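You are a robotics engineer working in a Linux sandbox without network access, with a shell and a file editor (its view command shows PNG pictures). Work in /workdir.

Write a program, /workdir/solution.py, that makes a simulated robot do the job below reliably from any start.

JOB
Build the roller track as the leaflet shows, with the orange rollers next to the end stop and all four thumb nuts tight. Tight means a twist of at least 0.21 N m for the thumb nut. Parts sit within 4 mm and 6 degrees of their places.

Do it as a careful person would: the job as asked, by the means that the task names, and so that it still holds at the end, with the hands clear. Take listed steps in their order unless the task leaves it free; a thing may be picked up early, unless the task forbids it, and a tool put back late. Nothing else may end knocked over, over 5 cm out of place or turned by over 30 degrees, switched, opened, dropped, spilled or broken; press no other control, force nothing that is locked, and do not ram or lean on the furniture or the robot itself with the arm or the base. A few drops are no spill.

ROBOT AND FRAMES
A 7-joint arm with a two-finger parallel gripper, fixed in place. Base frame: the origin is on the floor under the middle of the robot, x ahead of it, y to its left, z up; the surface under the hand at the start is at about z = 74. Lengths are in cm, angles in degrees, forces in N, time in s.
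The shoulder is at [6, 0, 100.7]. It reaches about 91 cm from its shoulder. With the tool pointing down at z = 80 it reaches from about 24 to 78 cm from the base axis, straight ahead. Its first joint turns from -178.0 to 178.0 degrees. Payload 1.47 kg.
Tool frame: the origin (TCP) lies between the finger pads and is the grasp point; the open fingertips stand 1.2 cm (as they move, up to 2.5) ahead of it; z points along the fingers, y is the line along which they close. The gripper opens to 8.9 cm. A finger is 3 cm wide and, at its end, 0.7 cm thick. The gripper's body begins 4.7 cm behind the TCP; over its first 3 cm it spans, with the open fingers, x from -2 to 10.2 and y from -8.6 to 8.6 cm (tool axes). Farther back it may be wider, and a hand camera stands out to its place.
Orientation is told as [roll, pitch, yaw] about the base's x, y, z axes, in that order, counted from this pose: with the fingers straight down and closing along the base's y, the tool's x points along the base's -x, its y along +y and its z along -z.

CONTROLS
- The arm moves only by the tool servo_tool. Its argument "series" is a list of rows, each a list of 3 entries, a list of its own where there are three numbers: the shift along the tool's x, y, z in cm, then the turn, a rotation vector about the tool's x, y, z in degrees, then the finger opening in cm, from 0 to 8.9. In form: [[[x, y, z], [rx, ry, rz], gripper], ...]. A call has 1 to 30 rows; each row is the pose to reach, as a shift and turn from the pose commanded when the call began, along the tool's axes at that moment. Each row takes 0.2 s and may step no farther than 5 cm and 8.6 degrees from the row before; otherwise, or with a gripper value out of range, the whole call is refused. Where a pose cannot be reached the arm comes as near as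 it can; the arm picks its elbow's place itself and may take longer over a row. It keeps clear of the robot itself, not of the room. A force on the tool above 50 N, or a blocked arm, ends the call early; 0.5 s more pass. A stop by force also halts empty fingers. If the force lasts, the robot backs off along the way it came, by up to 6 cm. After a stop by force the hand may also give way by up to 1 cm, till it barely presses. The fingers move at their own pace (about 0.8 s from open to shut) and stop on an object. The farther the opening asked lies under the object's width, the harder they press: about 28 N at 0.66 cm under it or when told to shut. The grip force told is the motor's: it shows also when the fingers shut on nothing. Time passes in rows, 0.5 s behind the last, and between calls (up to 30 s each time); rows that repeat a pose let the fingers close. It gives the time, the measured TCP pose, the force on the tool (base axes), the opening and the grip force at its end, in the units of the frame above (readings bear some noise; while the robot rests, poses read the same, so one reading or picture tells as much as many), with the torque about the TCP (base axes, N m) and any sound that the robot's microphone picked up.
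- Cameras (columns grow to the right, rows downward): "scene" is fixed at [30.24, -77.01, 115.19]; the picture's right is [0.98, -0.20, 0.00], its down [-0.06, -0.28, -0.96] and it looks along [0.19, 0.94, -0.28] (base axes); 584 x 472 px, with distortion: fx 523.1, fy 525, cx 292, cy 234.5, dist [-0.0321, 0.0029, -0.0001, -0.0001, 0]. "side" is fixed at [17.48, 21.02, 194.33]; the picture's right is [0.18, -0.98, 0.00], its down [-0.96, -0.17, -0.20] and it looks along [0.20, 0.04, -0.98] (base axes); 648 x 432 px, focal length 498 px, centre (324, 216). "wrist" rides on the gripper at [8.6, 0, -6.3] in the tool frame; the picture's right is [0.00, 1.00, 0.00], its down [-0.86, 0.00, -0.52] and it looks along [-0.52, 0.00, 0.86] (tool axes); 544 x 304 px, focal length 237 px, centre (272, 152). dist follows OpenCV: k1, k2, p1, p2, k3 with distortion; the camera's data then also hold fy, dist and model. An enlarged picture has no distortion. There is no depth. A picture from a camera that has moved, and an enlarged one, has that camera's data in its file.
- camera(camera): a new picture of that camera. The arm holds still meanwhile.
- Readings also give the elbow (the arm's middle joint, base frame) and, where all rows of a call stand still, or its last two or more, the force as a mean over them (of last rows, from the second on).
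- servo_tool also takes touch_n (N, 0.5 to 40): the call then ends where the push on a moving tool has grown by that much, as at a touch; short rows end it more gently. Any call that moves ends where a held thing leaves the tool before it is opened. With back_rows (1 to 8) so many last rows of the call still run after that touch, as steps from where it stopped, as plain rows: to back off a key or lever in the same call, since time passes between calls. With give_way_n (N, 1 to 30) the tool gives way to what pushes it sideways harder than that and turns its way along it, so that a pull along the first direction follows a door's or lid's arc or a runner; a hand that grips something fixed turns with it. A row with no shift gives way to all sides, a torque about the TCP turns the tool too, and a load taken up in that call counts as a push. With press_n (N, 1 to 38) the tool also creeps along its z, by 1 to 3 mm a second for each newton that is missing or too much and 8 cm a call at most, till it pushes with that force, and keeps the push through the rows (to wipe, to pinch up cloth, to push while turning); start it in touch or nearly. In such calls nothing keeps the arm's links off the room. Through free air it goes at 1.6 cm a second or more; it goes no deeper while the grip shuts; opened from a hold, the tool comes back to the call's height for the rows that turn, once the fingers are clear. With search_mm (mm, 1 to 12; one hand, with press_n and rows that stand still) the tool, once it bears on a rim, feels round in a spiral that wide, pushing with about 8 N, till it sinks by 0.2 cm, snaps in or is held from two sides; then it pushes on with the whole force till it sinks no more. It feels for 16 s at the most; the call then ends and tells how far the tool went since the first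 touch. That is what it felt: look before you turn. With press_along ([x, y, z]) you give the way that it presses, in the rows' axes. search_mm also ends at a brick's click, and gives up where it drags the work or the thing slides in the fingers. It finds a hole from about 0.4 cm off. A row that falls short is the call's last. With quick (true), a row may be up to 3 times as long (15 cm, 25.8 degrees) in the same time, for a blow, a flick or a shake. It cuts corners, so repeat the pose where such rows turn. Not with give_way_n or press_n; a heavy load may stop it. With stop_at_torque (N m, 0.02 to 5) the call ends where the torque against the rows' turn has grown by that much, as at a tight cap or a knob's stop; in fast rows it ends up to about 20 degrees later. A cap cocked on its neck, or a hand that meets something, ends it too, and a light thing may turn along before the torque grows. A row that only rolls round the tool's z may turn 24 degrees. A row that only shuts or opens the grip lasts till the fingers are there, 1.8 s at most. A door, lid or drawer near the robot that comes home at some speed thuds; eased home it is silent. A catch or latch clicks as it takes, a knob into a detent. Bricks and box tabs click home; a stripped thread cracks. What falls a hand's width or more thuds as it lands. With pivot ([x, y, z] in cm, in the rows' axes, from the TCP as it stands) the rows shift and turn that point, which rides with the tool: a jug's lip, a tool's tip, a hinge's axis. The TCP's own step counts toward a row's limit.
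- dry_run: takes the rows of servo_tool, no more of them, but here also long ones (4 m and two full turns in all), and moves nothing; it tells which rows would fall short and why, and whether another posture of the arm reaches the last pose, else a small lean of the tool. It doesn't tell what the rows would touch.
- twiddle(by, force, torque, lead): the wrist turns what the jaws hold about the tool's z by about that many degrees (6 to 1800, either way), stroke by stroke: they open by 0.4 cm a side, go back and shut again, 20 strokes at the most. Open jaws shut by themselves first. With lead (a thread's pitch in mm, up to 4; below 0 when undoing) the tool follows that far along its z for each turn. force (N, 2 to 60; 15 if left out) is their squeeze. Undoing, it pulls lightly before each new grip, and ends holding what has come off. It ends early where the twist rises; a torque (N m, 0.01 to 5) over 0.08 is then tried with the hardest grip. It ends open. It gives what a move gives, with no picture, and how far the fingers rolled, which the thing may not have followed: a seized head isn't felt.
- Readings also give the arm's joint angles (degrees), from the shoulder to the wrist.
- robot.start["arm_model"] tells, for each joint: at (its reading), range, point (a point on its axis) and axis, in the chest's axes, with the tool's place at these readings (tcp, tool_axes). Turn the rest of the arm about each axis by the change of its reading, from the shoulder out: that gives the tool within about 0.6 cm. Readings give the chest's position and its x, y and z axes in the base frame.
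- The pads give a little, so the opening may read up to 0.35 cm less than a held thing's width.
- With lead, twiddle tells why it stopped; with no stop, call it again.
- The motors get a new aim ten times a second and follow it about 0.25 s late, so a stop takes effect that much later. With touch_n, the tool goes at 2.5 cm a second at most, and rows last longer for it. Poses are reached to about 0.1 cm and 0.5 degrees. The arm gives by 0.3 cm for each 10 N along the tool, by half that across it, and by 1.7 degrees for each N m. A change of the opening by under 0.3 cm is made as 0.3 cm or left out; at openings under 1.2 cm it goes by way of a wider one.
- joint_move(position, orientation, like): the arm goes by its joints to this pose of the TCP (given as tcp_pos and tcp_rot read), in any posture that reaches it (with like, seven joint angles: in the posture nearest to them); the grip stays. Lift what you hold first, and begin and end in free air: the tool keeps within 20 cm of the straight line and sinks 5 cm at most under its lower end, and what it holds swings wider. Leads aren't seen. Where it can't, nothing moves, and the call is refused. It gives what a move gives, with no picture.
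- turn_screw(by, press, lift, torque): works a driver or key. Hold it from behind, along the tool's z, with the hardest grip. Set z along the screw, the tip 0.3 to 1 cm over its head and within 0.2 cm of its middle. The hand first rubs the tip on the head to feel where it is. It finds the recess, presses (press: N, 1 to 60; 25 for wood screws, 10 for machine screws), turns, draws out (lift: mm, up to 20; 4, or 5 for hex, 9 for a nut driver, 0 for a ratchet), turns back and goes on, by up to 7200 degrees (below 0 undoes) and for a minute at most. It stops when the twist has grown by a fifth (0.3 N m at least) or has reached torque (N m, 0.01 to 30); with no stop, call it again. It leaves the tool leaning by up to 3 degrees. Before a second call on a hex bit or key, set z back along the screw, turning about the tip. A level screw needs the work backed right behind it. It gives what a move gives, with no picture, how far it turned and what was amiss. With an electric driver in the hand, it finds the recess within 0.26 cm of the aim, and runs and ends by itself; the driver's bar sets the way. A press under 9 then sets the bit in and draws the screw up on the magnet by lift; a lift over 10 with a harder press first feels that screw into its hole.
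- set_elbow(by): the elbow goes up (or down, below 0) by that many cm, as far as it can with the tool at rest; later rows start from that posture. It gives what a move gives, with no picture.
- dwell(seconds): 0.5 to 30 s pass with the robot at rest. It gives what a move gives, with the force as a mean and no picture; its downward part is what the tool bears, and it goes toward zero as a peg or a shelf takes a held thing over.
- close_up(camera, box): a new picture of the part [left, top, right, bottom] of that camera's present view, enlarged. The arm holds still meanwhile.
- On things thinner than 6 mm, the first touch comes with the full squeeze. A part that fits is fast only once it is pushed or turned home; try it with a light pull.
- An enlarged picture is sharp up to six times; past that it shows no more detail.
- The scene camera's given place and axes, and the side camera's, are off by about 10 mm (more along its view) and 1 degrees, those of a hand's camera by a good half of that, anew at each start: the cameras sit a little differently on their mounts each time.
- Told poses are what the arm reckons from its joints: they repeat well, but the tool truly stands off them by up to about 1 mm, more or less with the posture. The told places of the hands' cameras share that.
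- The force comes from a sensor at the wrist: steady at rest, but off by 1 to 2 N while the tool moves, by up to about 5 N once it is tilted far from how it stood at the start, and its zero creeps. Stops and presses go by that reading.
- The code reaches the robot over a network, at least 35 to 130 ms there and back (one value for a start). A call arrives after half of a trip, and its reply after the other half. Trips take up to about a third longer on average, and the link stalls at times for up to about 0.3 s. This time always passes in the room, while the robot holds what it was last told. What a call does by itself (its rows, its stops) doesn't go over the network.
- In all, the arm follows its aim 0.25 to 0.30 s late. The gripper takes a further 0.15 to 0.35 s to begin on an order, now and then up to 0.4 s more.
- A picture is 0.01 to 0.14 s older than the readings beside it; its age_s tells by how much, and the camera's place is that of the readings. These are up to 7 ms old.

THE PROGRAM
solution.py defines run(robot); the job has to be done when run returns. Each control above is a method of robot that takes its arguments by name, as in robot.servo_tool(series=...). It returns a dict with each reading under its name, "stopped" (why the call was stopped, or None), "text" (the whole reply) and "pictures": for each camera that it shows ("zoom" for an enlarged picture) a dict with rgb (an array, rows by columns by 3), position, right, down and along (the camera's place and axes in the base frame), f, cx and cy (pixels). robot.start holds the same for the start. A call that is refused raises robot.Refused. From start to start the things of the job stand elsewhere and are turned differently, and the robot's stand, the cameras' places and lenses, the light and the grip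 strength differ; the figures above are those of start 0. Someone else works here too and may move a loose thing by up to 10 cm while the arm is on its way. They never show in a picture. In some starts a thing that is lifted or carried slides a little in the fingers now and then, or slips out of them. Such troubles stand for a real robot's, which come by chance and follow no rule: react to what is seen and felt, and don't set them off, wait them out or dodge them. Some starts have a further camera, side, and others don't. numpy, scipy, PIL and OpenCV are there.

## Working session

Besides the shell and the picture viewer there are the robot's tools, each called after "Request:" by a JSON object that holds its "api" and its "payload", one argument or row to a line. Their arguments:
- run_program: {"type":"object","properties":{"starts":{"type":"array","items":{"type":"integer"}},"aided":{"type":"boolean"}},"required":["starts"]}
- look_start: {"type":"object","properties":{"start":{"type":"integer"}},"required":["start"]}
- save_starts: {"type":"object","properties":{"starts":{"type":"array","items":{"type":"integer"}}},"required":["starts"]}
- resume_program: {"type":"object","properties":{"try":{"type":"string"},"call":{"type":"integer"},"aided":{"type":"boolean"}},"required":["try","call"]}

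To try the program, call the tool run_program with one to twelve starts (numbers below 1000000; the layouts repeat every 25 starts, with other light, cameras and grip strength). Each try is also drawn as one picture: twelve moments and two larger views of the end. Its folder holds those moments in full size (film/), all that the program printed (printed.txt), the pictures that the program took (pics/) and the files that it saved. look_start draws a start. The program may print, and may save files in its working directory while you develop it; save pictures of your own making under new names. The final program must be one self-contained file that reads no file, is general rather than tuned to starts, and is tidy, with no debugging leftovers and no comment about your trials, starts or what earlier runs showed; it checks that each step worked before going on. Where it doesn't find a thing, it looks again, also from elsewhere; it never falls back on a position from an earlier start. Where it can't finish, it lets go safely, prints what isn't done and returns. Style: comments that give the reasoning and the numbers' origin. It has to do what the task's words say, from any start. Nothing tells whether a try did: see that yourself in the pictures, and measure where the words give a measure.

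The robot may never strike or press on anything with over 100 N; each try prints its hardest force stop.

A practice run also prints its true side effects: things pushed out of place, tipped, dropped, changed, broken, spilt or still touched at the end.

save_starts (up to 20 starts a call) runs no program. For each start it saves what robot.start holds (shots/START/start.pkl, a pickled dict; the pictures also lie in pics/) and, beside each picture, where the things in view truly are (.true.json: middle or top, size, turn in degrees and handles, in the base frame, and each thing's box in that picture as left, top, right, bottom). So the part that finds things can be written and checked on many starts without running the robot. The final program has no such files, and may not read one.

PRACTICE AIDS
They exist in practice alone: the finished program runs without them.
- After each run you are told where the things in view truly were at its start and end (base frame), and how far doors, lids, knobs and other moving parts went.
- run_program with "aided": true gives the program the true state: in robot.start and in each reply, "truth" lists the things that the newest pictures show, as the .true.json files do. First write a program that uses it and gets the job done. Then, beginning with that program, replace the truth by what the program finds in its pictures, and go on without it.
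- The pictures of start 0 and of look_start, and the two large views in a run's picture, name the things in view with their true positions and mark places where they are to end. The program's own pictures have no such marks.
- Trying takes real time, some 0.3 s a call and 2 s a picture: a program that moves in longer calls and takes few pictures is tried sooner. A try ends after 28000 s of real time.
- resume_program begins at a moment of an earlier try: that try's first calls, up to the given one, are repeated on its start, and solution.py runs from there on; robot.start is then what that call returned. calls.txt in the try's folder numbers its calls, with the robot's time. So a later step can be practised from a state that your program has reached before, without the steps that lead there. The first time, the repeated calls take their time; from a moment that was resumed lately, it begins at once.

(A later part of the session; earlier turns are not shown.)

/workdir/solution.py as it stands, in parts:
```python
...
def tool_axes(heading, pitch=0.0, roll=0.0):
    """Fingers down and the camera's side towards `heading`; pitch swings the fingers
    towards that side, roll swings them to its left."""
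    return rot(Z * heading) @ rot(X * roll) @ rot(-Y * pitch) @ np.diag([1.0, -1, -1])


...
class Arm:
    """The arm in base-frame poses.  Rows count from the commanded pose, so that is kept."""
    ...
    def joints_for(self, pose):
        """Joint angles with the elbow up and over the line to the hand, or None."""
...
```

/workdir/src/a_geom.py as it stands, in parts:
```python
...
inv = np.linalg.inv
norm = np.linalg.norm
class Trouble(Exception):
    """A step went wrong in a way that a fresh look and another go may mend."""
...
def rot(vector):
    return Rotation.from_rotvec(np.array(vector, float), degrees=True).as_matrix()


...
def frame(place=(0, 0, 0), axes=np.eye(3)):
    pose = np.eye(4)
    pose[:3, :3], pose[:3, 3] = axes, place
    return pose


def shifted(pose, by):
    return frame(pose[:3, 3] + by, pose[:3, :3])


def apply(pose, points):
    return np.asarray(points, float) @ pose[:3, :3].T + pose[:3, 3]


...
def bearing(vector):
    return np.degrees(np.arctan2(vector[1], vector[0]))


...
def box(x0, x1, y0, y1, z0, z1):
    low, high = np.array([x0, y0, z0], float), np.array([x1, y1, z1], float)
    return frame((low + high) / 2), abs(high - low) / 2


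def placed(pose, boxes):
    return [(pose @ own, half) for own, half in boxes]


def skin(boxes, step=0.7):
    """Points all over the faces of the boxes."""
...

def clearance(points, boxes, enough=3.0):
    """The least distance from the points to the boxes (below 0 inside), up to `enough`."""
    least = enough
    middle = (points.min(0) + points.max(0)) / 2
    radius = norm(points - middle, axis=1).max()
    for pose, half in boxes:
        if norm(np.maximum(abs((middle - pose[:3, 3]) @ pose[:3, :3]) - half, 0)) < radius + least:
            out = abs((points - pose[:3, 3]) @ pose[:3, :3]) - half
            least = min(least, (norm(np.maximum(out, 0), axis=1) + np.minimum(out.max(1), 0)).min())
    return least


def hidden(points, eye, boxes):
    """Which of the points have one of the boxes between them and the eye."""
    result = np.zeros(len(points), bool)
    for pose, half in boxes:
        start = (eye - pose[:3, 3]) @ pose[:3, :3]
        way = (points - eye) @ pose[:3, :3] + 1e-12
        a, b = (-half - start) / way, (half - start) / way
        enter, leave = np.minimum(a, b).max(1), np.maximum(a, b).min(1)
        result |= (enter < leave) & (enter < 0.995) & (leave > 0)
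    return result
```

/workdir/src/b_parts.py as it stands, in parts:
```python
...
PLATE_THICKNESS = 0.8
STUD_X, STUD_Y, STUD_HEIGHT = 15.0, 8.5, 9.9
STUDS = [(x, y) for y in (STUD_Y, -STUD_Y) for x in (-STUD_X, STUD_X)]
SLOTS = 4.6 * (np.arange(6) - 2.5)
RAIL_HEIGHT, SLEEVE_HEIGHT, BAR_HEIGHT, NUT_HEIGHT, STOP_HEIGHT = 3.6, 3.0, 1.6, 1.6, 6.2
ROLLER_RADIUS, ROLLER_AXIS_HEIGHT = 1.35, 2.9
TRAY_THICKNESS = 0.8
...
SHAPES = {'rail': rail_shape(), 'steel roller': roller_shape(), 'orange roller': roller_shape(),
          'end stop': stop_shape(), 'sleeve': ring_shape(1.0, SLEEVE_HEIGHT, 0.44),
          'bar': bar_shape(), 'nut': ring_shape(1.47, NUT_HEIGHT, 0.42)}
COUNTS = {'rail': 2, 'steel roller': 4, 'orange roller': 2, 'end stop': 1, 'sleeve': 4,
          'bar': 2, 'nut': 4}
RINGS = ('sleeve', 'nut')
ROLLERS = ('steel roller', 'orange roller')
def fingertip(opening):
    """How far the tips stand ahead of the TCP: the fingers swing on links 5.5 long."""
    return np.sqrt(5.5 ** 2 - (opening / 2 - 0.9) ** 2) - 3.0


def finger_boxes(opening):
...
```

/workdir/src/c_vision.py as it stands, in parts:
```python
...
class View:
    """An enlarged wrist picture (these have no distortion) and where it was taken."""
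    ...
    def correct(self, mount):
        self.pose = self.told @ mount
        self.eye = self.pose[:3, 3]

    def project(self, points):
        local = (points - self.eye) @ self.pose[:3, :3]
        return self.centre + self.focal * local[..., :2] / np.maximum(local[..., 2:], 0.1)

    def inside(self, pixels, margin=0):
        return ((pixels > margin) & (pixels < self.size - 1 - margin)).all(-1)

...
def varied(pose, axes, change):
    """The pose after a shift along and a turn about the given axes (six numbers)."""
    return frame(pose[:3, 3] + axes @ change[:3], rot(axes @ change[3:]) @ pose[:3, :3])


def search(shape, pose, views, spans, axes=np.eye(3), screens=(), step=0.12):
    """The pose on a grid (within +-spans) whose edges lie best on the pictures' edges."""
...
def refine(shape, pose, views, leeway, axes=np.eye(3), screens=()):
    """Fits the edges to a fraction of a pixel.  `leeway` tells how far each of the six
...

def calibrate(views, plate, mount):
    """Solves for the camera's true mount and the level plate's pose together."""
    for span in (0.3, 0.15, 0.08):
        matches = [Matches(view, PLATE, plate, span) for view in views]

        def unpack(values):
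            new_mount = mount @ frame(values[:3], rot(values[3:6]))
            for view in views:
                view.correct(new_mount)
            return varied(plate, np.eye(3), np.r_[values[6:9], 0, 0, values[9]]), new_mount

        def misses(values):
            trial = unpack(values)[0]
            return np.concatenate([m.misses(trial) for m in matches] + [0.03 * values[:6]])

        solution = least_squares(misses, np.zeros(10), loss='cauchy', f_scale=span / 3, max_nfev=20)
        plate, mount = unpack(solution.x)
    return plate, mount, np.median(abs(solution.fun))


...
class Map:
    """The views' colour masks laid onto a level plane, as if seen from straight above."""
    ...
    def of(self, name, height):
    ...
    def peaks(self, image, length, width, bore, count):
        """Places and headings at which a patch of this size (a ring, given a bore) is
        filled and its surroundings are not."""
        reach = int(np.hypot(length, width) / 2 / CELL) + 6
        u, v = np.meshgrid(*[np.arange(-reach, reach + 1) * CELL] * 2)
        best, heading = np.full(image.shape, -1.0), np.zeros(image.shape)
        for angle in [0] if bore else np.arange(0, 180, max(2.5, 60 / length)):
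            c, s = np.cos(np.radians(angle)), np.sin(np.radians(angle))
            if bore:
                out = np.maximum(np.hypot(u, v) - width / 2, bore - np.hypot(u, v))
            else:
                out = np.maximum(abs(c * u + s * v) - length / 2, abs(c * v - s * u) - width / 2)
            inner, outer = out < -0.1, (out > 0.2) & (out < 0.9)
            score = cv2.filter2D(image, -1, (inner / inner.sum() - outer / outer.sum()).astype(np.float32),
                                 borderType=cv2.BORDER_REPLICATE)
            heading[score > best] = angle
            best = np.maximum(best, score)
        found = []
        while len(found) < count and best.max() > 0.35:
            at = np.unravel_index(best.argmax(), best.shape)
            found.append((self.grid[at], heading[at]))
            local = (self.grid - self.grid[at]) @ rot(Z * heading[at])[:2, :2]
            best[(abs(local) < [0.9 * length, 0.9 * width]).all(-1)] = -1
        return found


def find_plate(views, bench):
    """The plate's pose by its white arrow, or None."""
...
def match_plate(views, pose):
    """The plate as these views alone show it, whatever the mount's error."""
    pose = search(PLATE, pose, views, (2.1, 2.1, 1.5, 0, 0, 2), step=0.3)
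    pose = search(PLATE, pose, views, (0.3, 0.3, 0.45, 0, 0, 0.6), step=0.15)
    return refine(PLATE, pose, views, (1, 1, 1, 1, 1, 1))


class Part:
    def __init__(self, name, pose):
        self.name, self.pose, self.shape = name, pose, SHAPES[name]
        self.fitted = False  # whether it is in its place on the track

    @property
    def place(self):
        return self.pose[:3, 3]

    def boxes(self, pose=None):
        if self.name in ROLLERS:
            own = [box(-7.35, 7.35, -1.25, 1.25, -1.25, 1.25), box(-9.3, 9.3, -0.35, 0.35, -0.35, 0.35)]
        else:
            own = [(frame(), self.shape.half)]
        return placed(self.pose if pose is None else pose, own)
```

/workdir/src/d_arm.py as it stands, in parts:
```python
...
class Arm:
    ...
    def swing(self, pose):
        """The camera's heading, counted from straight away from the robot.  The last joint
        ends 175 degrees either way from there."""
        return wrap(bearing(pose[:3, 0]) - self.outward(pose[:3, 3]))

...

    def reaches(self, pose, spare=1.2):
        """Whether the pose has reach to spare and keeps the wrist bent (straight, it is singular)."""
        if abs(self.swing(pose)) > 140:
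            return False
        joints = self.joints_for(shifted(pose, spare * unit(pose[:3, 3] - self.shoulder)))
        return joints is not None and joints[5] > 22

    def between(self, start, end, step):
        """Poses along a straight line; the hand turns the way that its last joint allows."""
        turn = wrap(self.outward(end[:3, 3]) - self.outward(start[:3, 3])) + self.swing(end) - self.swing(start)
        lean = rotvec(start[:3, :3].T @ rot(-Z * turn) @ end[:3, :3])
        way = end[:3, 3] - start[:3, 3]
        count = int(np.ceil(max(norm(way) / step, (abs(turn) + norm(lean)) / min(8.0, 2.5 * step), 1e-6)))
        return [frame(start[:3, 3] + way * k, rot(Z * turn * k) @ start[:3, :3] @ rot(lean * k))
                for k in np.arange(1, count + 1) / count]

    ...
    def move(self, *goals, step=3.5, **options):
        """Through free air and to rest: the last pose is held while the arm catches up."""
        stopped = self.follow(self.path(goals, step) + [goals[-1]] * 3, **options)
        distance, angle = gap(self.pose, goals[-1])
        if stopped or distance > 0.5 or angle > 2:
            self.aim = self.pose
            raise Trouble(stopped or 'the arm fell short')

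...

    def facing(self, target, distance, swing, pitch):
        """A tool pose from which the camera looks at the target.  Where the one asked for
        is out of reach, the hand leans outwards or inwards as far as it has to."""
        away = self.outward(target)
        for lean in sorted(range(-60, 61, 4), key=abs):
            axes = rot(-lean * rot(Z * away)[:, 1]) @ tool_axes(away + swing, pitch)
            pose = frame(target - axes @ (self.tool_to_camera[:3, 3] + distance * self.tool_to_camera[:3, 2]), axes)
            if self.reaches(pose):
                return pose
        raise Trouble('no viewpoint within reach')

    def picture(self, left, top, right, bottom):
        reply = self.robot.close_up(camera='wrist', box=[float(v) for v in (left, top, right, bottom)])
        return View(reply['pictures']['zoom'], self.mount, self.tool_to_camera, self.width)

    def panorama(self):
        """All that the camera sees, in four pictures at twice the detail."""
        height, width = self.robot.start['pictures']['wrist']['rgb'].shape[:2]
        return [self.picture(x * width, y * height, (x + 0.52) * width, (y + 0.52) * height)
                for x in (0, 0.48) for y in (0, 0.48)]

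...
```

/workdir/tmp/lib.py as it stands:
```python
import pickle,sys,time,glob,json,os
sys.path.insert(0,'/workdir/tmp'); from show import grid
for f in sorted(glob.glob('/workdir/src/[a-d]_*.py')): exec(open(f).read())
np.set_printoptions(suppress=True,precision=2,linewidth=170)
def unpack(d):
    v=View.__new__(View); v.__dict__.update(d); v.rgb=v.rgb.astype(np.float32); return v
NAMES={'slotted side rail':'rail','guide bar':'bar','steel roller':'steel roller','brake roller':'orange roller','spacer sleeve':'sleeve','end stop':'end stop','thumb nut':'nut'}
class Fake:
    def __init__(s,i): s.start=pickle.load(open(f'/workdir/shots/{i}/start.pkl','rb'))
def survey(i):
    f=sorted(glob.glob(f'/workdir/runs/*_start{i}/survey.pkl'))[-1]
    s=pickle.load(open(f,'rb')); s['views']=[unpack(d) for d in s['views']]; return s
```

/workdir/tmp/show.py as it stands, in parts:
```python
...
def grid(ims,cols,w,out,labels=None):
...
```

```bash
cd /workdir && cat > tmp/t7.py <<'EOF'
exec(open('/workdir/tmp/lib.py').read())
PATCH={'rail':(33,2.0,0),'bar':(33,2.2,0),'steel roller':(14.5,2.7,0),'orange roller':(14.5,2.7,0),'end stop':(12,1.6,0),'sleeve':(2,2,0.3),'nut':(3,3,0.3)}
for i in map(int,sys.argv[1:]):
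    s=survey(i); P=s['plate']; bench=P[2,3]-0.8
    corners=apply(P,skin([box(-62,62,-29,30,0,0)],200))
    m=Map(s['views'],corners.min(0),corners.max(0))
    loc=apply(inv(P),np.dstack([m.grid,np.zeros(m.grid.shape[:2])]))
    ok=(abs(loc[...,0])<61)&(loc[...,1]>-29)&(loc[...,1]<30)&~((abs(loc[...,0])<26)&(loc[...,1]>13))
    tr=[(NAMES[t['name']],np.array(t['centre']),t['yaw']) for t in s['truth']['things']] if isinstance(s['truth'],dict) else [(NAMES[t['name']],np.array(t['centre']),t['yaw']) for t in s['truth']]
    for name,sh in SHAPES.items():
        t=time.time()
        z=bench+sh.half[2]+(0.8 if name in ROLLERS else 0)
        top=z+(0 if name in ROLLERS else sh.half[2])
        im=m.of(name,top)
        out=[]
        for xy,h in m.peaks(im,*PATCH[name],COUNTS[name]+4):
            l=apply(inv(P),[*xy,0])
            if abs(l[0])>61 or l[1]<-29 or (abs(l[0])<26 and l[1]>13): continue
            p=frame([*xy,z],rot(Z*h)); ring=name in RINGS
            p=search(sh,p,s['views'],(0.6,0.6,0,0,0,0) if ring else (1.5,0.9,0,0,0,3),axes=p[:3,:3],step=0.15)
            p,q=refine(sh,p,s['views'],(1,1,0,0,0,0 if ring else 2))
            c=[c for n,c,y in tr if n==name]
            e=min([norm(c_-p[:3,3]) for c_ in c]+[99])
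            out.append(f'({l[0]:.0f},{l[1]:.0f}) q{q:.2f} e{e:.2f}')
        print(i,name,f'{time.time()-t:.1f}s',' | '.join(out))
EOF
python3 tmp/t7.py 0 3 9
```

```text
0 rail 3.7s (-48,8) q0.94 e0.12 | (-29,-5) q0.96 e0.07
0 steel roller 5.9s (39,-6) q0.60 e0.09 | (32,8) q0.58 e0.09 | (43,-17) q0.63 e0.15 | (37,-2) q0.63 e0.05 | (-1,-27) q0.33 e45.26 | (-44,-27) q0.28 e85.16 | (-27,-27) q0.33 e68.10 | (42,-27) q0.57 e11.48
0 orange roller 3.5s (35,4) q0.70 e0.10 | (41,-11) q0.65 e0.21
0 end stop 2.2s (14,-20) q0.82 e0.13
0 sleeve 3.3s (1,-21) q0.88 e0.06 | (-8,-16) q0.80 e0.09 | (-20,-24) q0.98 e0.11 | (20,-16) q0.97 e0.10 | (37,-19) q0.35 e17.27 | (27,6) q0.35 e23.11 | (-11,-0) q0.20 e16.05
0 bar 4.7s (-41,0) q0.96 e0.10 | (-34,-3) q0.96 e0.06
0 nut 3.2s (-24,-20) q0.81 e0.02 | (-15,-15) q0.76 e10.06 | (6,-20) q0.82 e30.11 | (-5,-23) q0.71 e19.43 | (15,-28) q0.38 e39.48 | (14,-6) q0.39 e41.44
3 rail 3.3s (-29,2) q0.98 e0.24 | (-24,-2) q0.99 e0.19
3 steel roller 5.4s (38,-6) q0.62 e0.09 | (40,-17) q0.65 e0.10 | (36,10) q0.56 e0.10 | (37,-1) q0.55 e0.12 | (10,-8) q0.20 e27.32 | (34,-27) q0.40 e12.34 | (-45,-28) q0.14 e86.44
3 orange roller 2.2s (36,5) q0.81 e0.06 | (39,-11) q0.73 e0.08
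3 end stop 1.7s (17,-18) q0.75 e0.16 | (19,-16) q0.27 e2.51
3 sleeve 3.3s (-18,-14) q0.95 e0.19 | (22,-12) q0.97 e0.17 | (20,-5) q0.97 e0.15 | (9,-25) q0.88 e0.06 | (36,-17) q0.30 e16.11 | (42,-5) q0.21 e20.77 | (36,-6) q0.29 e15.84 | (44,-5) q0.36 e23.70
3 bar 3.0s (-46,-5) q0.96 e0.21 | (-34,-9) q0.98 e0.18
3 nut 3.3s (-17,-22) q0.75 e0.17 | (-10,-15) q0.80 e9.08 | (1,-20) q0.75 e18.46 | (-7,-26) q0.79 e11.10 | (60,24) q0.07 e89.74 | (14,-6) q0.52 e35.72 | (14,6) q0.42 e41.92 | (-60,19) q0.28 e59.32
9 rail 2.8s (-29,-1) q0.95 e0.16 | (-21,-3) q0.97 e0.12
9 steel roller 4.9s (-7,-27) q0.25 e42.79 | (34,-5) q0.69 e0.10 | (33,-0) q0.65 e0.11 | (33,11) q0.61 e0.12 | (43,-27) q0.38 e14.71 | (35,-16) q0.74 e0.04 | (-43,-27) q0.20 e77.93 | (-30,-27) q0.30 e65.74
9 orange roller 2.0s (33,5) q0.86 e0.07 | (34,-11) q0.76 e0.12
9 end stop 1.5s (12,-20) q0.80 e0.09 | (11,-18) q0.30 e1.48
9 sleeve 3.6s (21,-5) q0.99 e0.12 | (-35,11) q0.92 e0.16 | (2,-17) q0.99 e0.11 | (-3,-23) q0.98 e0.10 | (27,10) q0.34 e16.88 | (-11,-0) q0.25 e21.37 | (37,-5) q0.24 e16.11 | (28,-17) q0.31 e12.76
9 bar 2.7s (-52,2) q0.93 e0.13 | (-42,-9) q0.95 e0.16
9 nut 3.1s (-22,-23) q0.82 e0.14 | (-10,-16) q0.84 e13.91 | (-16,-20) q0.73 e6.45 | (-9,-21) q0.79 e13.59 | (14,-6) q0.39 e40.08 | (18,-27) q0.16 e40.99 | (14,6) q0.41 e46.63 | (-60,5) q0.14 e47.47
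```

```bash
cd /workdir && cat > tmp/t8.py <<'EOF'
exec(open('/workdir/tmp/lib.py').read())
a=Arm(Fake(0)); m=a.model
print(m['point'],m['axis'],m['at'],m['range'],m['tcp'],sep='\n')
P=m['point']; z=a.rest[:3,2]
print(norm(P[3]-P[1]),norm(P[5]-P[3]),(m['tcp']-P[5])@z,norm(np.cross(m['tcp']-P[5],z)))
t=time.time()
for k in range(50): a.joints_for(frame([60,10,80],tool_axes(30,10)))
print((time.time()-t)/50)
print(a.robot.start['text'][:3000])
EOF
python3 tmp/t8.py; stat -c '%y %n' runs/008_*/survey.pkl runs/008_start3/solution.py
```

```text
[[ 6.    0.    0.  ]
 [ 6.    0.    0.  ]
 [ 6.87  0.87 29.27]
 [10.49  4.66 29.05]
 [34.7  30.03 30.95]
 [34.7  30.03 30.95]
 [39.94 35.51 21.24]]
[[ 0.    0.    1.  ]
 [-0.71  0.71  0.  ]
 [ 0.03  0.03  1.  ]
 [-0.72  0.69  0.  ]
 [ 0.68  0.71 -0.17]
 [-0.72  0.69 -0.  ]
 [-0.   -0.   -1.  ]]
[  44.96    2.4     1.39   97.25   -0.12   80.43 -133.49]
[[-175.  175.]
 [-116.  118.]
 [-175.  175.]
 [  -3.  181.]
 [-175.  175.]
 [ -95.  178.]
 [-175.  175.]]
[39.94 35.49  6.26]
29.762026140704872 35.1193821130156 24.679623330694017 7.60141383264083
0.0013562488555908204
time_s: 0.0
tcp_pos: [39.94, 35.49, 106.96]
tcp_rot: [-0.1, 0.0, -0.2]
force: [0.0, 0.0, 0.0]
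moment: [0.0, 0.0, 0.0]
gripper_width: 8.89
grip_force: 0.0
joint angles: [45.0, 2.4, 1.4, 97.3, -0.1, 80.4, -133.5]
elbow: [10.49, 4.69, 129.8]
chest position: [0.02, 0.0, 100.69]
chest axes: [[1.0, 0.0, 0.0], [0.0, 1.0, 0.0], [0.0, 0.0, 1.0]]
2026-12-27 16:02:33.049648551 +0000 runs/008_start10/survey.pkl
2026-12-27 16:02:35.302198494 +0000 runs/008_start11/survey.pkl
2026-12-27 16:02:50.285647777 +0000 runs/008_start3/survey.pkl
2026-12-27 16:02:53.800733310 +0000 runs/008_start4/survey.pkl
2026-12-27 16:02:30.773648653 +0000 runs/008_start7/survey.pkl
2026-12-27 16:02:35.708983456 +0000 runs/008_start9/survey.pkl
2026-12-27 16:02:02.439960726 +0000 runs/008_start3/solution.py
```

```bash
cd /workdir && python3 - <<'EOF'
s=open('src/a_geom.py').read()
old=s[s.index("def clearance(points"):s.index("def hidden(")]
new='''def clearances(points, boxes, enough=1.0):
    """The least distance from the points to each box (below 0 inside), up to `enough`."""
    result = np.full(len(boxes), enough)
    low, high = points.min(0) - enough, points.max(0) + enough
    for k, (pose, half) in enumerate(boxes):
        extent = abs(pose[:3, :3]) @ half
        if (pose[:3, 3] + extent > low).all() and (pose[:3, 3] - extent < high).all():
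            near = points[points[:, 2] < pose[2, 3] + extent[2] + enough]
            out = abs((near - pose[:3, 3]) @ pose[:3, :3]) - half
            result[k] = (norm(np.maximum(out, 0), axis=1) + np.minimum(out.max(1), 0)).min(initial=enough)
    return result


'''
open('src/a_geom.py','w').write(s.replace(old,new))

s=open('src/c_vision.py').read()
s=s.replace("while len(found) < count and best.max() > 0.35:","while len(found) < count and best.max() > 0.4:")
s=s.replace("found.append((self.grid[at], heading[at]))","found.append((self.grid[at], heading[at], best[at]))")
s=s[:s.index("class Part:")]
s+='''class Part:
    def __init__(self, name, pose):
        self.name, self.pose, self.shape = name, pose, SHAPES[name]
        self.fitted = False  # whether it is in its place on the track

    @property
    def place(self):
        return self.pose[:3, 3]

    def boxes(self, pose=None):
        if self.name in ROLLERS:  # four slats make an octagon
            own = [(frame(axes=rot(X * 45 * k)), np.array([7.35, 1.3, 0.5])) for k in range(4)]
            own.append(box(-9.3, 9.3, -0.35, 0.35, -0.35, 0.35))
        else:
            own = [(frame(), self.shape.half)]
        return placed(self.pose if pose is None else pose, own)
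'''
open('src/c_vision.py','w').write(s)

s=open('src/d_arm.py').read()
old=s[s.index("    def reaches(self"):s.index("    def between(self")]
new='''    def spare(self, pose):
        """How much farther the arm could stretch.  By the arm's model, upper arm and forearm
        make 64.88, and the wrist lies 24.68 up the tool's axis and 7.6 beside it."""
        way = pose[:3, 3] - 24.68 * pose[:3, 2] - self.shoulder
        along = way @ pose[:3, 2]
        return 64.88 - np.hypot(along, np.sqrt(way @ way - along ** 2) - 7.6)

    def reaches(self, pose, spare=1.0):
        """Whether the pose has reach to spare and keeps the wrist bent (straight, it is singular)."""
        if self.spare(pose) < spare or abs(self.swing(pose)) > 140:
            return False
        joints = self.joints_for(pose)
        return joints is not None and joints[5] > 22

'''
s=s.replace(old,new)
open('src/d_arm.py','w').write(s)
EOF
cat > tmp/t9.py <<'EOF'
exec(open('/workdir/tmp/lib.py').read())
a=Arm(Fake(0))
for z,h,p,r in ((76,0,0,0),(89,0,0,0),(89,90,20,0),(89,90,0,-10),(80,40,30,10)):
    x=60
    while a.joints_for(frame([x,10,z],tool_axes(h,p,r))) is not None: x+=0.05
    print(z,h,p,r,round(x,2),a.spare(frame([x,10,z],tool_axes(h,p,r))))
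EOF
python3 tmp/t9.py
```

```text
76 0 0 0 77.85 -0.04274823602645483
89 0 0 0 76.55 -0.06769480204050637
89 90 20 0 77.55 -0.07128926381814438
89 90 0 -10 81.05 -0.072786076718657
80 40 30 10 85.3 -0.07027507194560201
```

```bash
cd /workdir && mv src/e_job0.py tmp/e_job0.py && cat > src/e_bench.py <<'EOF'


# ---------------------------------------------------------------- knowing the bench

# For each part: length, width and bore of the patch of colour that it shows from above.
PATCHES = {'rail': (33, 2.0, 0), 'bar': (33, 2.2, 0), 'end stop': (12, 1.6, 0),
           'steel roller': (14.5, 2.7, 0), 'orange roller': (14.5, 2.7, 0),
           'sleeve': (2.0, 2.0, 0.3), 'nut': (3.0, 3.0, 0.3)}
BENCH_TOP = box(-60, 60, -27.5, 30, -4, -PLATE_THICKNESS)  # around the plate, as far as parts may lie
# The leaflet is 42 wide and leans back by 30 degrees; this is all the room it may take up.
LEAFLET = frame((-2, 12.5, -PLATE_THICKNESS), rot(-X * 30)) @ frame((0, 10, 16)), np.array([28.0, 10, 16])
FIXTURES = [BENCH_TOP, LEAFLET, box(-17, 17, -10, 10, -PLATE_THICKNESS, 0),
            *[box(x - 0.4, x + 0.4, y - 0.4, y + 0.4, 0, STUD_HEIGHT) for x, y in STUDS],
            *[box(13.5, 16.5, 4.0 * side, 6.7 * side, 0, 2.6) for side in (-1, 1)]]  # the stop's brackets


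class Bench:
    """Where the plate and the parts are."""

    def __init__(self, arm):
        self.arm = arm
        self.level = 74.0  # as told; the calibration measures it
        self.plate = None
        self.parts = []
        self.tray = []

    def local(self, points):
        return apply(inv(self.plate), points)

    def loose(self, name):
        return [part for part in self.parts if part.name == name and not part.fitted]

    def obstacles(self, without=None):
        return (placed(self.plate, FIXTURES) + self.tray
                + [piece for part in self.parts if part is not without for piece in part.boxes()])

    def locate_plate(self):
        arm = self.arm
        arm.opening = 0.8  # nearly shut, the fingers hide least
        arm.move(shifted(arm.aim, Z * max(2, self.level + 42 - arm.aim[2, 3])))
        for k, heading in enumerate((10, -30, 50, -70, 90, 30, -10, -50, 70)):
            target = np.r_[(arm.shoulder + 52 * rot(Z * heading)[:, 0])[:2], self.level]
            (arm.move if k else arm.unwind)(arm.facing(target, 52))
            plate = find_plate(arm.overview(), self.level)
            if plate is not None:
                return self.calibrate(frame([*plate[:2, 3], self.level + PLATE_THICKNESS],
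                                            rot(Z * bearing(plate[:3, 0]))))
        raise Trouble('the base plate is not to be seen')

    def calibrate(self, plate):
        """The plate is seen from eight sides; only the true mount makes all views agree."""
        arm, views, sightings = self.arm, [], []
        for along, distance, swing, pitch in ((-14, 36, 0, 25), (4, 34, 100, 28), (-4, 27, 70, 0),
                                              (-10, 26, 0, 0), (10, 26, 0, 0), (4, 27, -70, 0),
                                              (-4, 34, -100, 28), (14, 36, 0, 25)):
            arm.move(arm.facing(apply(plate, along * X), distance, swing, pitch))
            pair = [arm.close_up(placed(plate, [box(0, x, -11, 11, 0, 3)])) for x in (-18, 18)]
            seen, quality = match_plate(pair, plate)
            if quality > 0.45:
                views += pair
                sightings.append((pair[0].told, inv(pair[0].pose) @ seen))
        if len(sightings) < 5:
            raise Trouble('the base plate was not seen well enough')
        self.plate, arm.mount, miss = calibrate(views, *reconcile(sightings, plate))
        self.level = self.plate[2, 3] - PLATE_THICKNESS
        if miss > 0.06:  # twice what a good calibration leaves
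            raise Trouble('the views of the base plate disagree')

    def recognise(self, views):
        """Brings the loose parts up to date: those in sight are checked, missing ones sought."""
        for part in [part for part in self.parts if not part.fitted]:
            screens = self.obstacles(part)
            top = apply(part.pose, [Z * part.shape.half[2]])
            if any(view.inside(view.project(top), 15) & ~hidden(top, view.eye, view.fingers + screens) for view in views):
                pose, quality = self.measure(part, views)
                if quality < 0.45:
                    self.parts.remove(part)
        corners = apply(self.plate, skin([BENCH_TOP], 999))
        plan = Map(views, corners.min(0), corners.max(0))
        for name, shape in SHAPES.items():
            missing = COUNTS[name] - sum(part.name == name for part in self.parts)
            if missing:
                height = self.level + (TRAY_THICKNESS + ROLLER_RADIUS if name in ROLLERS else 2 * shape.half[2])
                peaks = plan.peaks(plan.of(name, height), *PATCHES[name], COUNTS[name] + 6)
                found = [self.examine(name, views, *peak) for peak in peaks]
                for merit, part in sorted(found, key=lambda entry: -entry[0]):
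                    if merit > 1.15 and missing and self.vacant(part):
                        self.parts.append(part)
                        missing -= 1

    def examine(self, name, views, place, heading, colour):
        """A patch of colour as a part, and how well colour and edges bear that out (0 to 2)."""
        raised = name in ROLLERS or (abs(self.local([*place, 0])[:2]) < [17, 10]).all()
        part = Part(name, frame([*place, self.level + raised * TRAY_THICKNESS + SHAPES[name].half[2]],
                                rot(Z * heading)))
        if not self.vacant(part):
            return 0, part
        spans = (0.6, 0.6, 0, 0, 0, 0) if name in RINGS else (1.5, 0.9, 0, 0, 0, 3)
        part.pose = search(part.shape, part.pose, views, spans, part.pose[:3, :3], step=0.15)
        part.pose, quality = self.measure(part, views)
        return (colour + quality) * (quality > 0.45), part

    def vacant(self, part):
        """Whether a part can lie there: on the bench, and not inside something known."""
        x, y, _ = self.local(part.place)
        things = self.obstacles(part)[1:]
        return abs(x) < 60 and -27.5 < y < 30 and clearances(part.place[None], things).min() > 0.5

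    def measure(self, part, views, rise=0.0):
        leeway = (1, 1, rise, 0, 0, 0 if part.name in RINGS else 2)
        return refine(part.shape, part.pose, views, leeway, screens=self.obstacles(part)[1:])
EOF
python3 - <<'EOF'
s=open('/workdir/src/c_vision.py').read()
s=s.replace('''def calibrate(views, plate, mount):''','''def reconcile(sightings, plate):
    """A first guess at the plate and the mount, from where each view saw the plate."""
    marks = skin([box(-15, 15, -8, 8, 0, 1)], 15)

    def unpack(values):
        return varied(plate, np.eye(3), np.r_[values[6:9], 0, 0, values[9]]), frame(values[:3], rot(values[3:6]))

    def misses(values):
        trial, mount = unpack(values)
        return np.concatenate([apply(told @ mount @ seen - trial, marks).ravel() for told, seen in sightings]
                              + [0.03 * values[:6]])

    return unpack(least_squares(misses, np.zeros(10), loss='soft_l1', f_scale=0.05).x)


def calibrate(views, plate, mount):''')
open('/workdir/src/c_vision.py','w').write(s)
s=open('/workdir/src/d_arm.py').read()
s=s.replace("def facing(self, target, distance, swing, pitch):","def facing(self, target, distance, swing=0, pitch=31):")
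s=s.replace('''        """A tool pose from which the camera looks at the target.  Where the one asked for
        is out of reach, the hand leans outwards or inwards as far as it has to."""''','''        """A tool pose from which the camera looks at the target (at pitch 31, straight down).
        Where that is out of reach, the hand leans outwards or inwards as far as it has to."""''')
s=s[:s.index("    def panorama(self")]+'''    def overview(self, tiles=1):
        """All that the camera sees; in more tiles it shows more detail."""
        size = np.array(self.robot.start['pictures']['wrist']['rgb'].shape[1::-1])
        tile = size * min(1, 1.04 / tiles)  # tiles overlap a little
        corners = itertools.product(*np.linspace((0, 0), size - tile, tiles).T)
        return [self.picture(*corner, *(corner + tile)) for corner in corners]

    def close_up(self, boxes):
        """A picture just large enough for as much of the boxes as is in sight."""
        whole = View(self.robot.start['pictures']['wrist'], self.mount, self.tool_to_camera, self.width)
        whole.told = self.pose @ self.tool_to_camera
        whole.correct(self.mount)
        pixels = np.clip(whole.project(skin(boxes, 3)), 0, whole.size)
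        half = whole.size * np.clip((np.ptp(pixels, axis=0) / whole.size).max() + 0.03, 1 / 5, 1) / 2
        middle = np.clip((pixels.min(0) + pixels.max(0)) / 2, half, whole.size - half)
        return self.picture(*(middle - half), *(middle + half))
'''
open('/workdir/src/d_arm.py','w').write(s)
EOF
sed -i 's/\[a-d\]_/[a-y]_/' tmp/lib.py
cat > tmp/t10.py <<'EOF'
exec(open('/workdir/tmp/lib.py').read())
out={}
for i in map(int,sys.argv[1:]):
    s=survey(i); b=Bench(Arm(Fake(i))); b.plate=s['plate']; b.level=b.plate[2,3]-0.8
    t=time.time(); b.recognise(s['views']); t=time.time()-t
    tr=[(NAMES[t['name']],np.array(t['centre']),t['yaw']) for t in s['truth']]
    print(i,f'{t:.0f}s',len(b.parts),[(n,COUNTS[n]-len(b.loose(n))) for n in COUNTS if len(b.loose(n))!=COUNTS[n]], 'bad',[(p.name,b.local(p.place)) for p in b.parts if p.name!='nut' and min(norm(c-p.place) for n,c,y in tr)>0.4], 'nuts',[b.local(p.place)[:2].round().tolist() for p in b.loose('nut')],flush=True)
    pickle.dump([(p.name,p.pose) for p in b.parts],open(f'tmp/parts{i}.pkl','wb'))
EOF
export OMP_NUM_THREADS=1; (python3 tmp/t10.py 0 1 2 3 4 5 > tmp/o1.txt 2>&1 &  python3 tmp/t10.py 6 7 8 9 10 11 > tmp/o2.txt 2>&1; wait); cat tmp/o1.txt tmp/o2.txt
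```

```text
0 25s 19 [] bad [] nuts [[-24.0, -20.0], [-16.0, -15.0], [6.0, -20.0], [-5.0, -23.0]]
1 19s 18 [('steel roller', 1)] bad [] nuts [[-15.0, -22.0], [15.0, -14.0], [-8.0, -17.0], [-8.0, -27.0]]
2 23s 19 [] bad [] nuts [[-1.0, -19.0], [-9.0, -23.0], [-8.0, -15.0], [9.0, -15.0]]
3 23s 19 [] bad [] nuts [[-10.0, -15.0], [-17.0, -22.0], [1.0, -20.0], [-7.0, -26.0]]
4 20s 19 [] bad [] nuts [[7.0, -23.0], [-1.0, -15.0], [-9.0, -20.0], [-15.0, -21.0]]
5 20s 18 [('steel roller', 1)] bad [] nuts [[4.0, -20.0], [-12.0, -17.0], [-5.0, -14.0], [-19.0, -21.0]]
6 17s 18 [('steel roller', 1)] bad [] nuts [[1.0, -22.0], [-6.0, -16.0], [-16.0, -18.0], [-10.0, -21.0]]
7 24s 19 [] bad [] nuts [[-7.0, -15.0], [-19.0, -13.0], [-6.0, -23.0], [5.0, -22.0]]
8 23s 19 [] bad [] nuts [[13.0, -23.0], [-18.0, -24.0], [-2.0, -21.0], [-12.0, -15.0]]
9 19s 19 [] bad [] nuts [[-10.0, -16.0], [-22.0, -23.0], [-9.0, -21.0], [-16.0, -21.0]]
10 23s 19 [] bad [] nuts [[-8.0, -15.0], [7.0, -14.0], [6.0, -24.0], [-22.0, -23.0]]
11 21s 18 [('end stop', 1)] bad [] nuts [[7.0, -16.0], [1.0, -15.0], [-12.0, -16.0], [-6.0, -16.0]]
```

```bash
cd /workdir && cat > src/f_plan.py <<'EOF'


# ---------------------------------------------------------------- choosing a grasp

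# For each part: its width between the pads; how far over its middle the fingers' depth is
# counted from; the depths to try, best first; and how far from its middle it may be held.
GRIPS = {'rail': (2.0, RAIL_HEIGHT / 2, (2.4,), 4), 'bar': (2.2, BAR_HEIGHT / 2, (1.35,), 4),
         'end stop': (1.6, STOP_HEIGHT / 2, (1.9,), 2),
         'steel roller': (2.7, 0, (0.85, 0.6, 0.4), 6), 'orange roller': (2.7, 0, (0.85, 0.6, 0.4), 6),
         'sleeve': (2.0, SLEEVE_HEIGHT / 2, (2.0,), 0), 'nut': (2.9, NUT_HEIGHT / 2, (1.25,), 0)}
THREADED = ('rail', 'bar')  # these go onto two studs at once
HOLE_PLAY = 0.12  # a hole of 0.92 on a stud of 0.8


class Seat:
    """A part's place on the track, and how far above it the part is clear of the track."""

    def __init__(self, name, pose, rise):
        self.name, self.pose, self.rise = name, pose, rise
        self.part = None


class Grasp:
    """`hold` is the part's pose in the tool frame; `start` and `end` are its poses when it is
    taken and let go, as the hand sees them (a round part looks the same from many sides)."""

    def __init__(self, part, hold, start, end, opening, cost):
        self.part, self.hold, self.start, self.end = part, hold, start, end
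        self.opening, self.cost, self.width = opening, cost, GRIPS[part.name][0]


def holds(name):
    """The ways to hold a part, plainest first.  A pitch keeps the pads flat on it."""
    width, anchor, depths, farthest = GRIPS[name]
    ways = []
    for pitch, offset, depth in itertools.product(range(-40, 41, 5), range(-farthest, farthest + 1, 2), depths):
        axes = tool_axes(0, pitch)
        past = (depth - 1.6 * abs(axes[2, 0])) / -axes[2, 2]  # the pad's lower corner is at that depth
        tool = frame([offset, 0, anchor] - (fingertip(width) - past) * axes[:, 2], axes)
        ways.append((abs(pitch) / 20 + abs(offset) / 3 + 3 * (depths[0] - depth), inv(tool)))
    return sorted(ways, key=lambda way: way[0])


def likenesses(name, pose):
    """The poses in which a part would look just the same, and how awkward each is."""
    turns = range(0, 360, 15) if name in RINGS else (0, 180)
    rolls = sorted(range(-30, 31, 5), key=abs) if name in ROLLERS else (0,)
    return [(abs(roll) / 15, pose @ frame(axes=rot(Z * turn) @ rot(X * roll))) for roll in rolls for turn in turns]


class Planner:
    def __init__(self, arm, bench):
        self.arm, self.bench = arm, bench

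    def tipped(self, name, pose, hold):
        """The tool pose that has a part at this pose, and the tilt that this takes.  Where the
        far studs lie beyond the upright hand's reach, a rail or bar is tipped about its length."""
        if name not in THREADED:
            return pose @ inv(hold), 0
        half = SHAPES[name].half[2]
        engaged = np.clip(self.bench.plate[2, 3] + STUD_HEIGHT - pose[2, 3] + half, 0, 2 * half)
        pivot = pose[:3, 3] + Z * (engaged / 2 - half)
        for tilt in np.arange(0, 25, 0.25):
            turn = rot(self.bench.plate[:3, 0] * tilt)
            tool = frame(pivot - turn @ pivot, turn) @ pose @ inv(hold)
            if self.arm.spare(tool) > 0.3:
                break
        return tool, tilt

    def strain(self, tools, hand, obstacles):
        """How awkward it is to be at these poses; inf if the arm can't or the hand would touch."""
        if min(map(self.arm.spare, tools)) < 0.3 or not self.arm.reaches(tools[0], 0.3):
            return np.inf
        room = np.ones(len(obstacles))
        for tool in tools:
            room = np.minimum(room, clearances(apply(tool, hand), obstacles))
            if room.min() < 0.12:
                return np.inf
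        return (4 * (np.maximum(0.6 - room, 0) ** 2).sum() + (self.arm.swing(tools[0]) / 130) ** 4
                + max(0, 1 - self.arm.spare(tools[0])))

    def stance(self, name, pose, hold, opening, obstacles, rise, seated, limit):
        """The cheapest way to have the hand at a part, back out and lift: (cost, part's pose)."""
        hand, best = skin(finger_boxes(opening), 0.8), None
        hand = np.vstack([hand, HAND_SKIN])
        ways = likenesses(name, pose)
        for cost, alike in sorted(ways, key=lambda way: way[0] + abs(self.arm.swing(way[1] @ inv(hold))) / 1000):
            if cost >= limit:
                break
            tools, tilts = zip(*[self.tipped(name if seated else None, shifted(alike, Z * up), hold)
                                 for up in (0, 1.2, rise)])
            cost += min(tilts[-1], 4) / 2
            cost += self.strain([*tools, tools[0] @ frame(-1.2 * Z), tools[0] @ frame(-4 * Z)], hand, obstacles)
            if cost < limit:
                limit, best = cost, alike
        return (np.inf, None) if best is None else (limit, best)

    def grasp(self, part, pose, rise, seated=True, limit=12.0):
        """The best grasp for bringing the part to this pose, or None."""
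        obstacles, width, best = self.bench.obstacles(part), GRIPS[part.name][0], None
        for cost, hold in holds(part.name):
            if cost >= limit:
                break
            placing, end = self.stance(part.name, pose, hold, width + 0.6, obstacles, rise + 0.7, seated, limit - cost)
            for extra, opening in ((0, width + 1.2), (0.4, width + 0.6)) if end is not None else ():
                total = cost + placing + extra
                taking, start = self.stance(part.name, part.pose, hold, opening, obstacles, 4.0, False, limit - total)
                if start is not None:
                    limit = total + taking
                    best = Grasp(part, hold, start, end, opening, limit)
        return best


def leaflet_steps(plate):
    """The seats in the leaflet's order; of each kind the far ones come first."""
    def seat(name, x, y, height, rise=None, turn=0):
        half = SHAPES[name].half[2]
        return Seat(name, plate @ frame((x, y, height), rot(Z * turn)), rise or STUD_HEIGHT - height + half)

    sleeves, bars = RAIL_HEIGHT + SLEEVE_HEIGHT / 2, RAIL_HEIGHT + SLEEVE_HEIGHT + BAR_HEIGHT / 2
    return [*[seat('rail', 0, y, RAIL_HEIGHT / 2) for y in (STUD_Y, -STUD_Y)],
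            *[seat('steel roller' if k < 4 else 'orange roller', x, 0, ROLLER_AXIS_HEIGHT,
                   RAIL_HEIGHT - ROLLER_AXIS_HEIGHT + ROLLER_RADIUS, 90) for k, x in enumerate(SLOTS)],
            seat('end stop', STUD_X, 0, STOP_HEIGHT / 2, 2.6, 90),
            *[seat('sleeve', x, y, sleeves) for x, y in STUDS],
            *[seat('bar', 0, y, bars) for y in (STUD_Y, -STUD_Y)],
            *[seat('nut', x, y, bars + (BAR_HEIGHT + NUT_HEIGHT) / 2) for x, y in STUDS]]
EOF
echo "HAND_SKIN = skin(HAND, 1.2)" >> src/b_parts.py
cat > tmp/t11.py <<'EOF'
exec(open('/workdir/tmp/lib.py').read())
def desc(g,a):
    t=inv(g.hold); tp=g.start@t; ts=g.end@t
    return f"c{g.cost:.1f} p{np.degrees(np.arcsin(t[2,0])):.0f} s{apply(t,[0,0,2])[0]:.0f} r{np.degrees(np.arcsin(g.start[2,1])):.0f}/{np.degrees(np.arcsin(g.end[2,1])):.0f} sw{a.swing(tp):.0f}/{a.swing(ts):.0f}"
for i in map(int,sys.argv[1:]):
    s=survey(i); a=Arm(Fake(i)); b=Bench(a); b.plate=s['plate']; b.level=b.plate[2,3]-0.8
    b.parts=[Part(*x) for x in pickle.load(open(f'tmp/parts{i}.pkl','rb'))]
    for n,c in [(NAMES[t['name']],np.array(t['centre'])) for t in s['truth']]:
        if n=='steel roller' and min(norm(p.place-c) for p in b.parts)>1: b.parts.append(Part(n,frame(c,b.loose(n)[0].pose[:3,:3])))
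    b.tray=[(shifted(p.pose,-Z*1.75),np.array([6.7,2.7,0.4])) for p in b.parts if p.name in ROLLERS]
    pl=Planner(a,b); t=time.time(); out=[]
    for seat in leaflet_steps(b.plate):
        if not b.loose(seat.name): continue
        part=min(b.loose(seat.name),key=lambda p:norm(p.place-a.shoulder))
        g=pl.grasp(part,seat.pose,seat.rise)
        r=norm((part.place-a.shoulder)[:2])
        if g is None: out.append(f'{seat.name} r{r:.0f} NONE')
        elif g.cost>1.6 or pl.tipped(seat.name,shifted(g.end,Z*(seat.rise+.7)),g.hold)[1]>0: out.append(f'{seat.name} r{r:.0f} {desc(g,a)} t{pl.tipped(seat.name,shifted(g.end,Z*(seat.rise+.7)),g.hold)[1]}')
        part.pose=seat.pose; part.fitted=True
    print(i,f'{time.time()-t:.0f}s',' | '.join(out),flush=True)
EOF
export OMP_NUM_THREADS=1; (python3 tmp/t11.py 0 1 2 3 4 5 > tmp/o1.txt 2>&1 &  python3 tmp/t11.py 6 7 8 9 10 11 > tmp/o2.txt 2>&1; wait); cat tmp/o1.txt tmp/o2.txt
```

```text
0 8s 
1 25s rail r59 c0.6 p-0 s0 r0/0 sw-18/-87 t0.75 | steel roller r77 c2.7 p15 s-0 r5/0 sw-58/2 t0 | steel roller r86 NONE | orange roller r82 c5.1 p20 s-0 r15/5 sw-64/13 t0
2 21s rail r59 c0.9 p5 s0 r0/0 sw-15/-83 t1.0 | steel roller r75 c1.7 p15 s-0 r0/0 sw-57/6 t0 | steel roller r84 c7.0 p15 s-4 r20/5 sw-68/10 t0 | orange roller r80 c3.8 p20 s-0 r10/0 sw-62/18 t0
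3 21s rail r72 c2.9 p-0 s0 r0/0 sw-26/85 t10.5 | steel roller r83 c5.8 p20 s-0 r20/5 sw-69/-5 t0 | orange roller r78 c3.1 p15 s-0 r10/0 sw-63/5 t0 | bar r71 c3.2 p-0 s0 r0/0 sw-35/85 t10.5 | bar r81 c1.8 p25 s0 r0/0 sw-12/85 t0.0
4 26s rail r55 c1.5 p-15 s-0 r0/0 sw-3/101 t0.75 | steel roller r78 c2.6 p25 s-0 r0/20 sw-42/2 t0 | steel roller r86 c6.6 p25 s-4 r15/15 sw-56/10 t0 | orange roller r82 c4.0 p25 s-0 r10/5 sw-49/20 t0 | bar r60 c1.8 p-20 s-0 r0/0 sw-18/101 t0.0
5 26s steel roller r83 c7.0 p25 s-0 r20/20 sw-77/3 t0 | orange roller r78 c3.4 p15 s-0 r10/0 sw-69/20 t0
6 8s rail r59 c0.5 p-0 s0 r0/0 sw-30/89 t0.5 | steel roller r79 c2.8 p15 s-2 r5/0 sw-45/1 t0
7 6s 
8 23s steel roller r83 NONE | orange roller r78 c3.6 p5 s-0 r15/5 sw-73/10 t0
9 14s steel roller r80 c4.0 p20 s-0 r10/15 sw-59/6 t0 | orange roller r76 c1.6 p15 s-0 r0/0 sw-54/20 t0
10 4s 
11 31s steel roller r74 c1.6 p5 s0 r5/0 sw-66/13 t0 | steel roller r84 c9.1 p30 s-4 r20/20 sw-83/9 t0 | orange roller r79 c3.8 p10 s-0 r15/5 sw-70/25 t0
```

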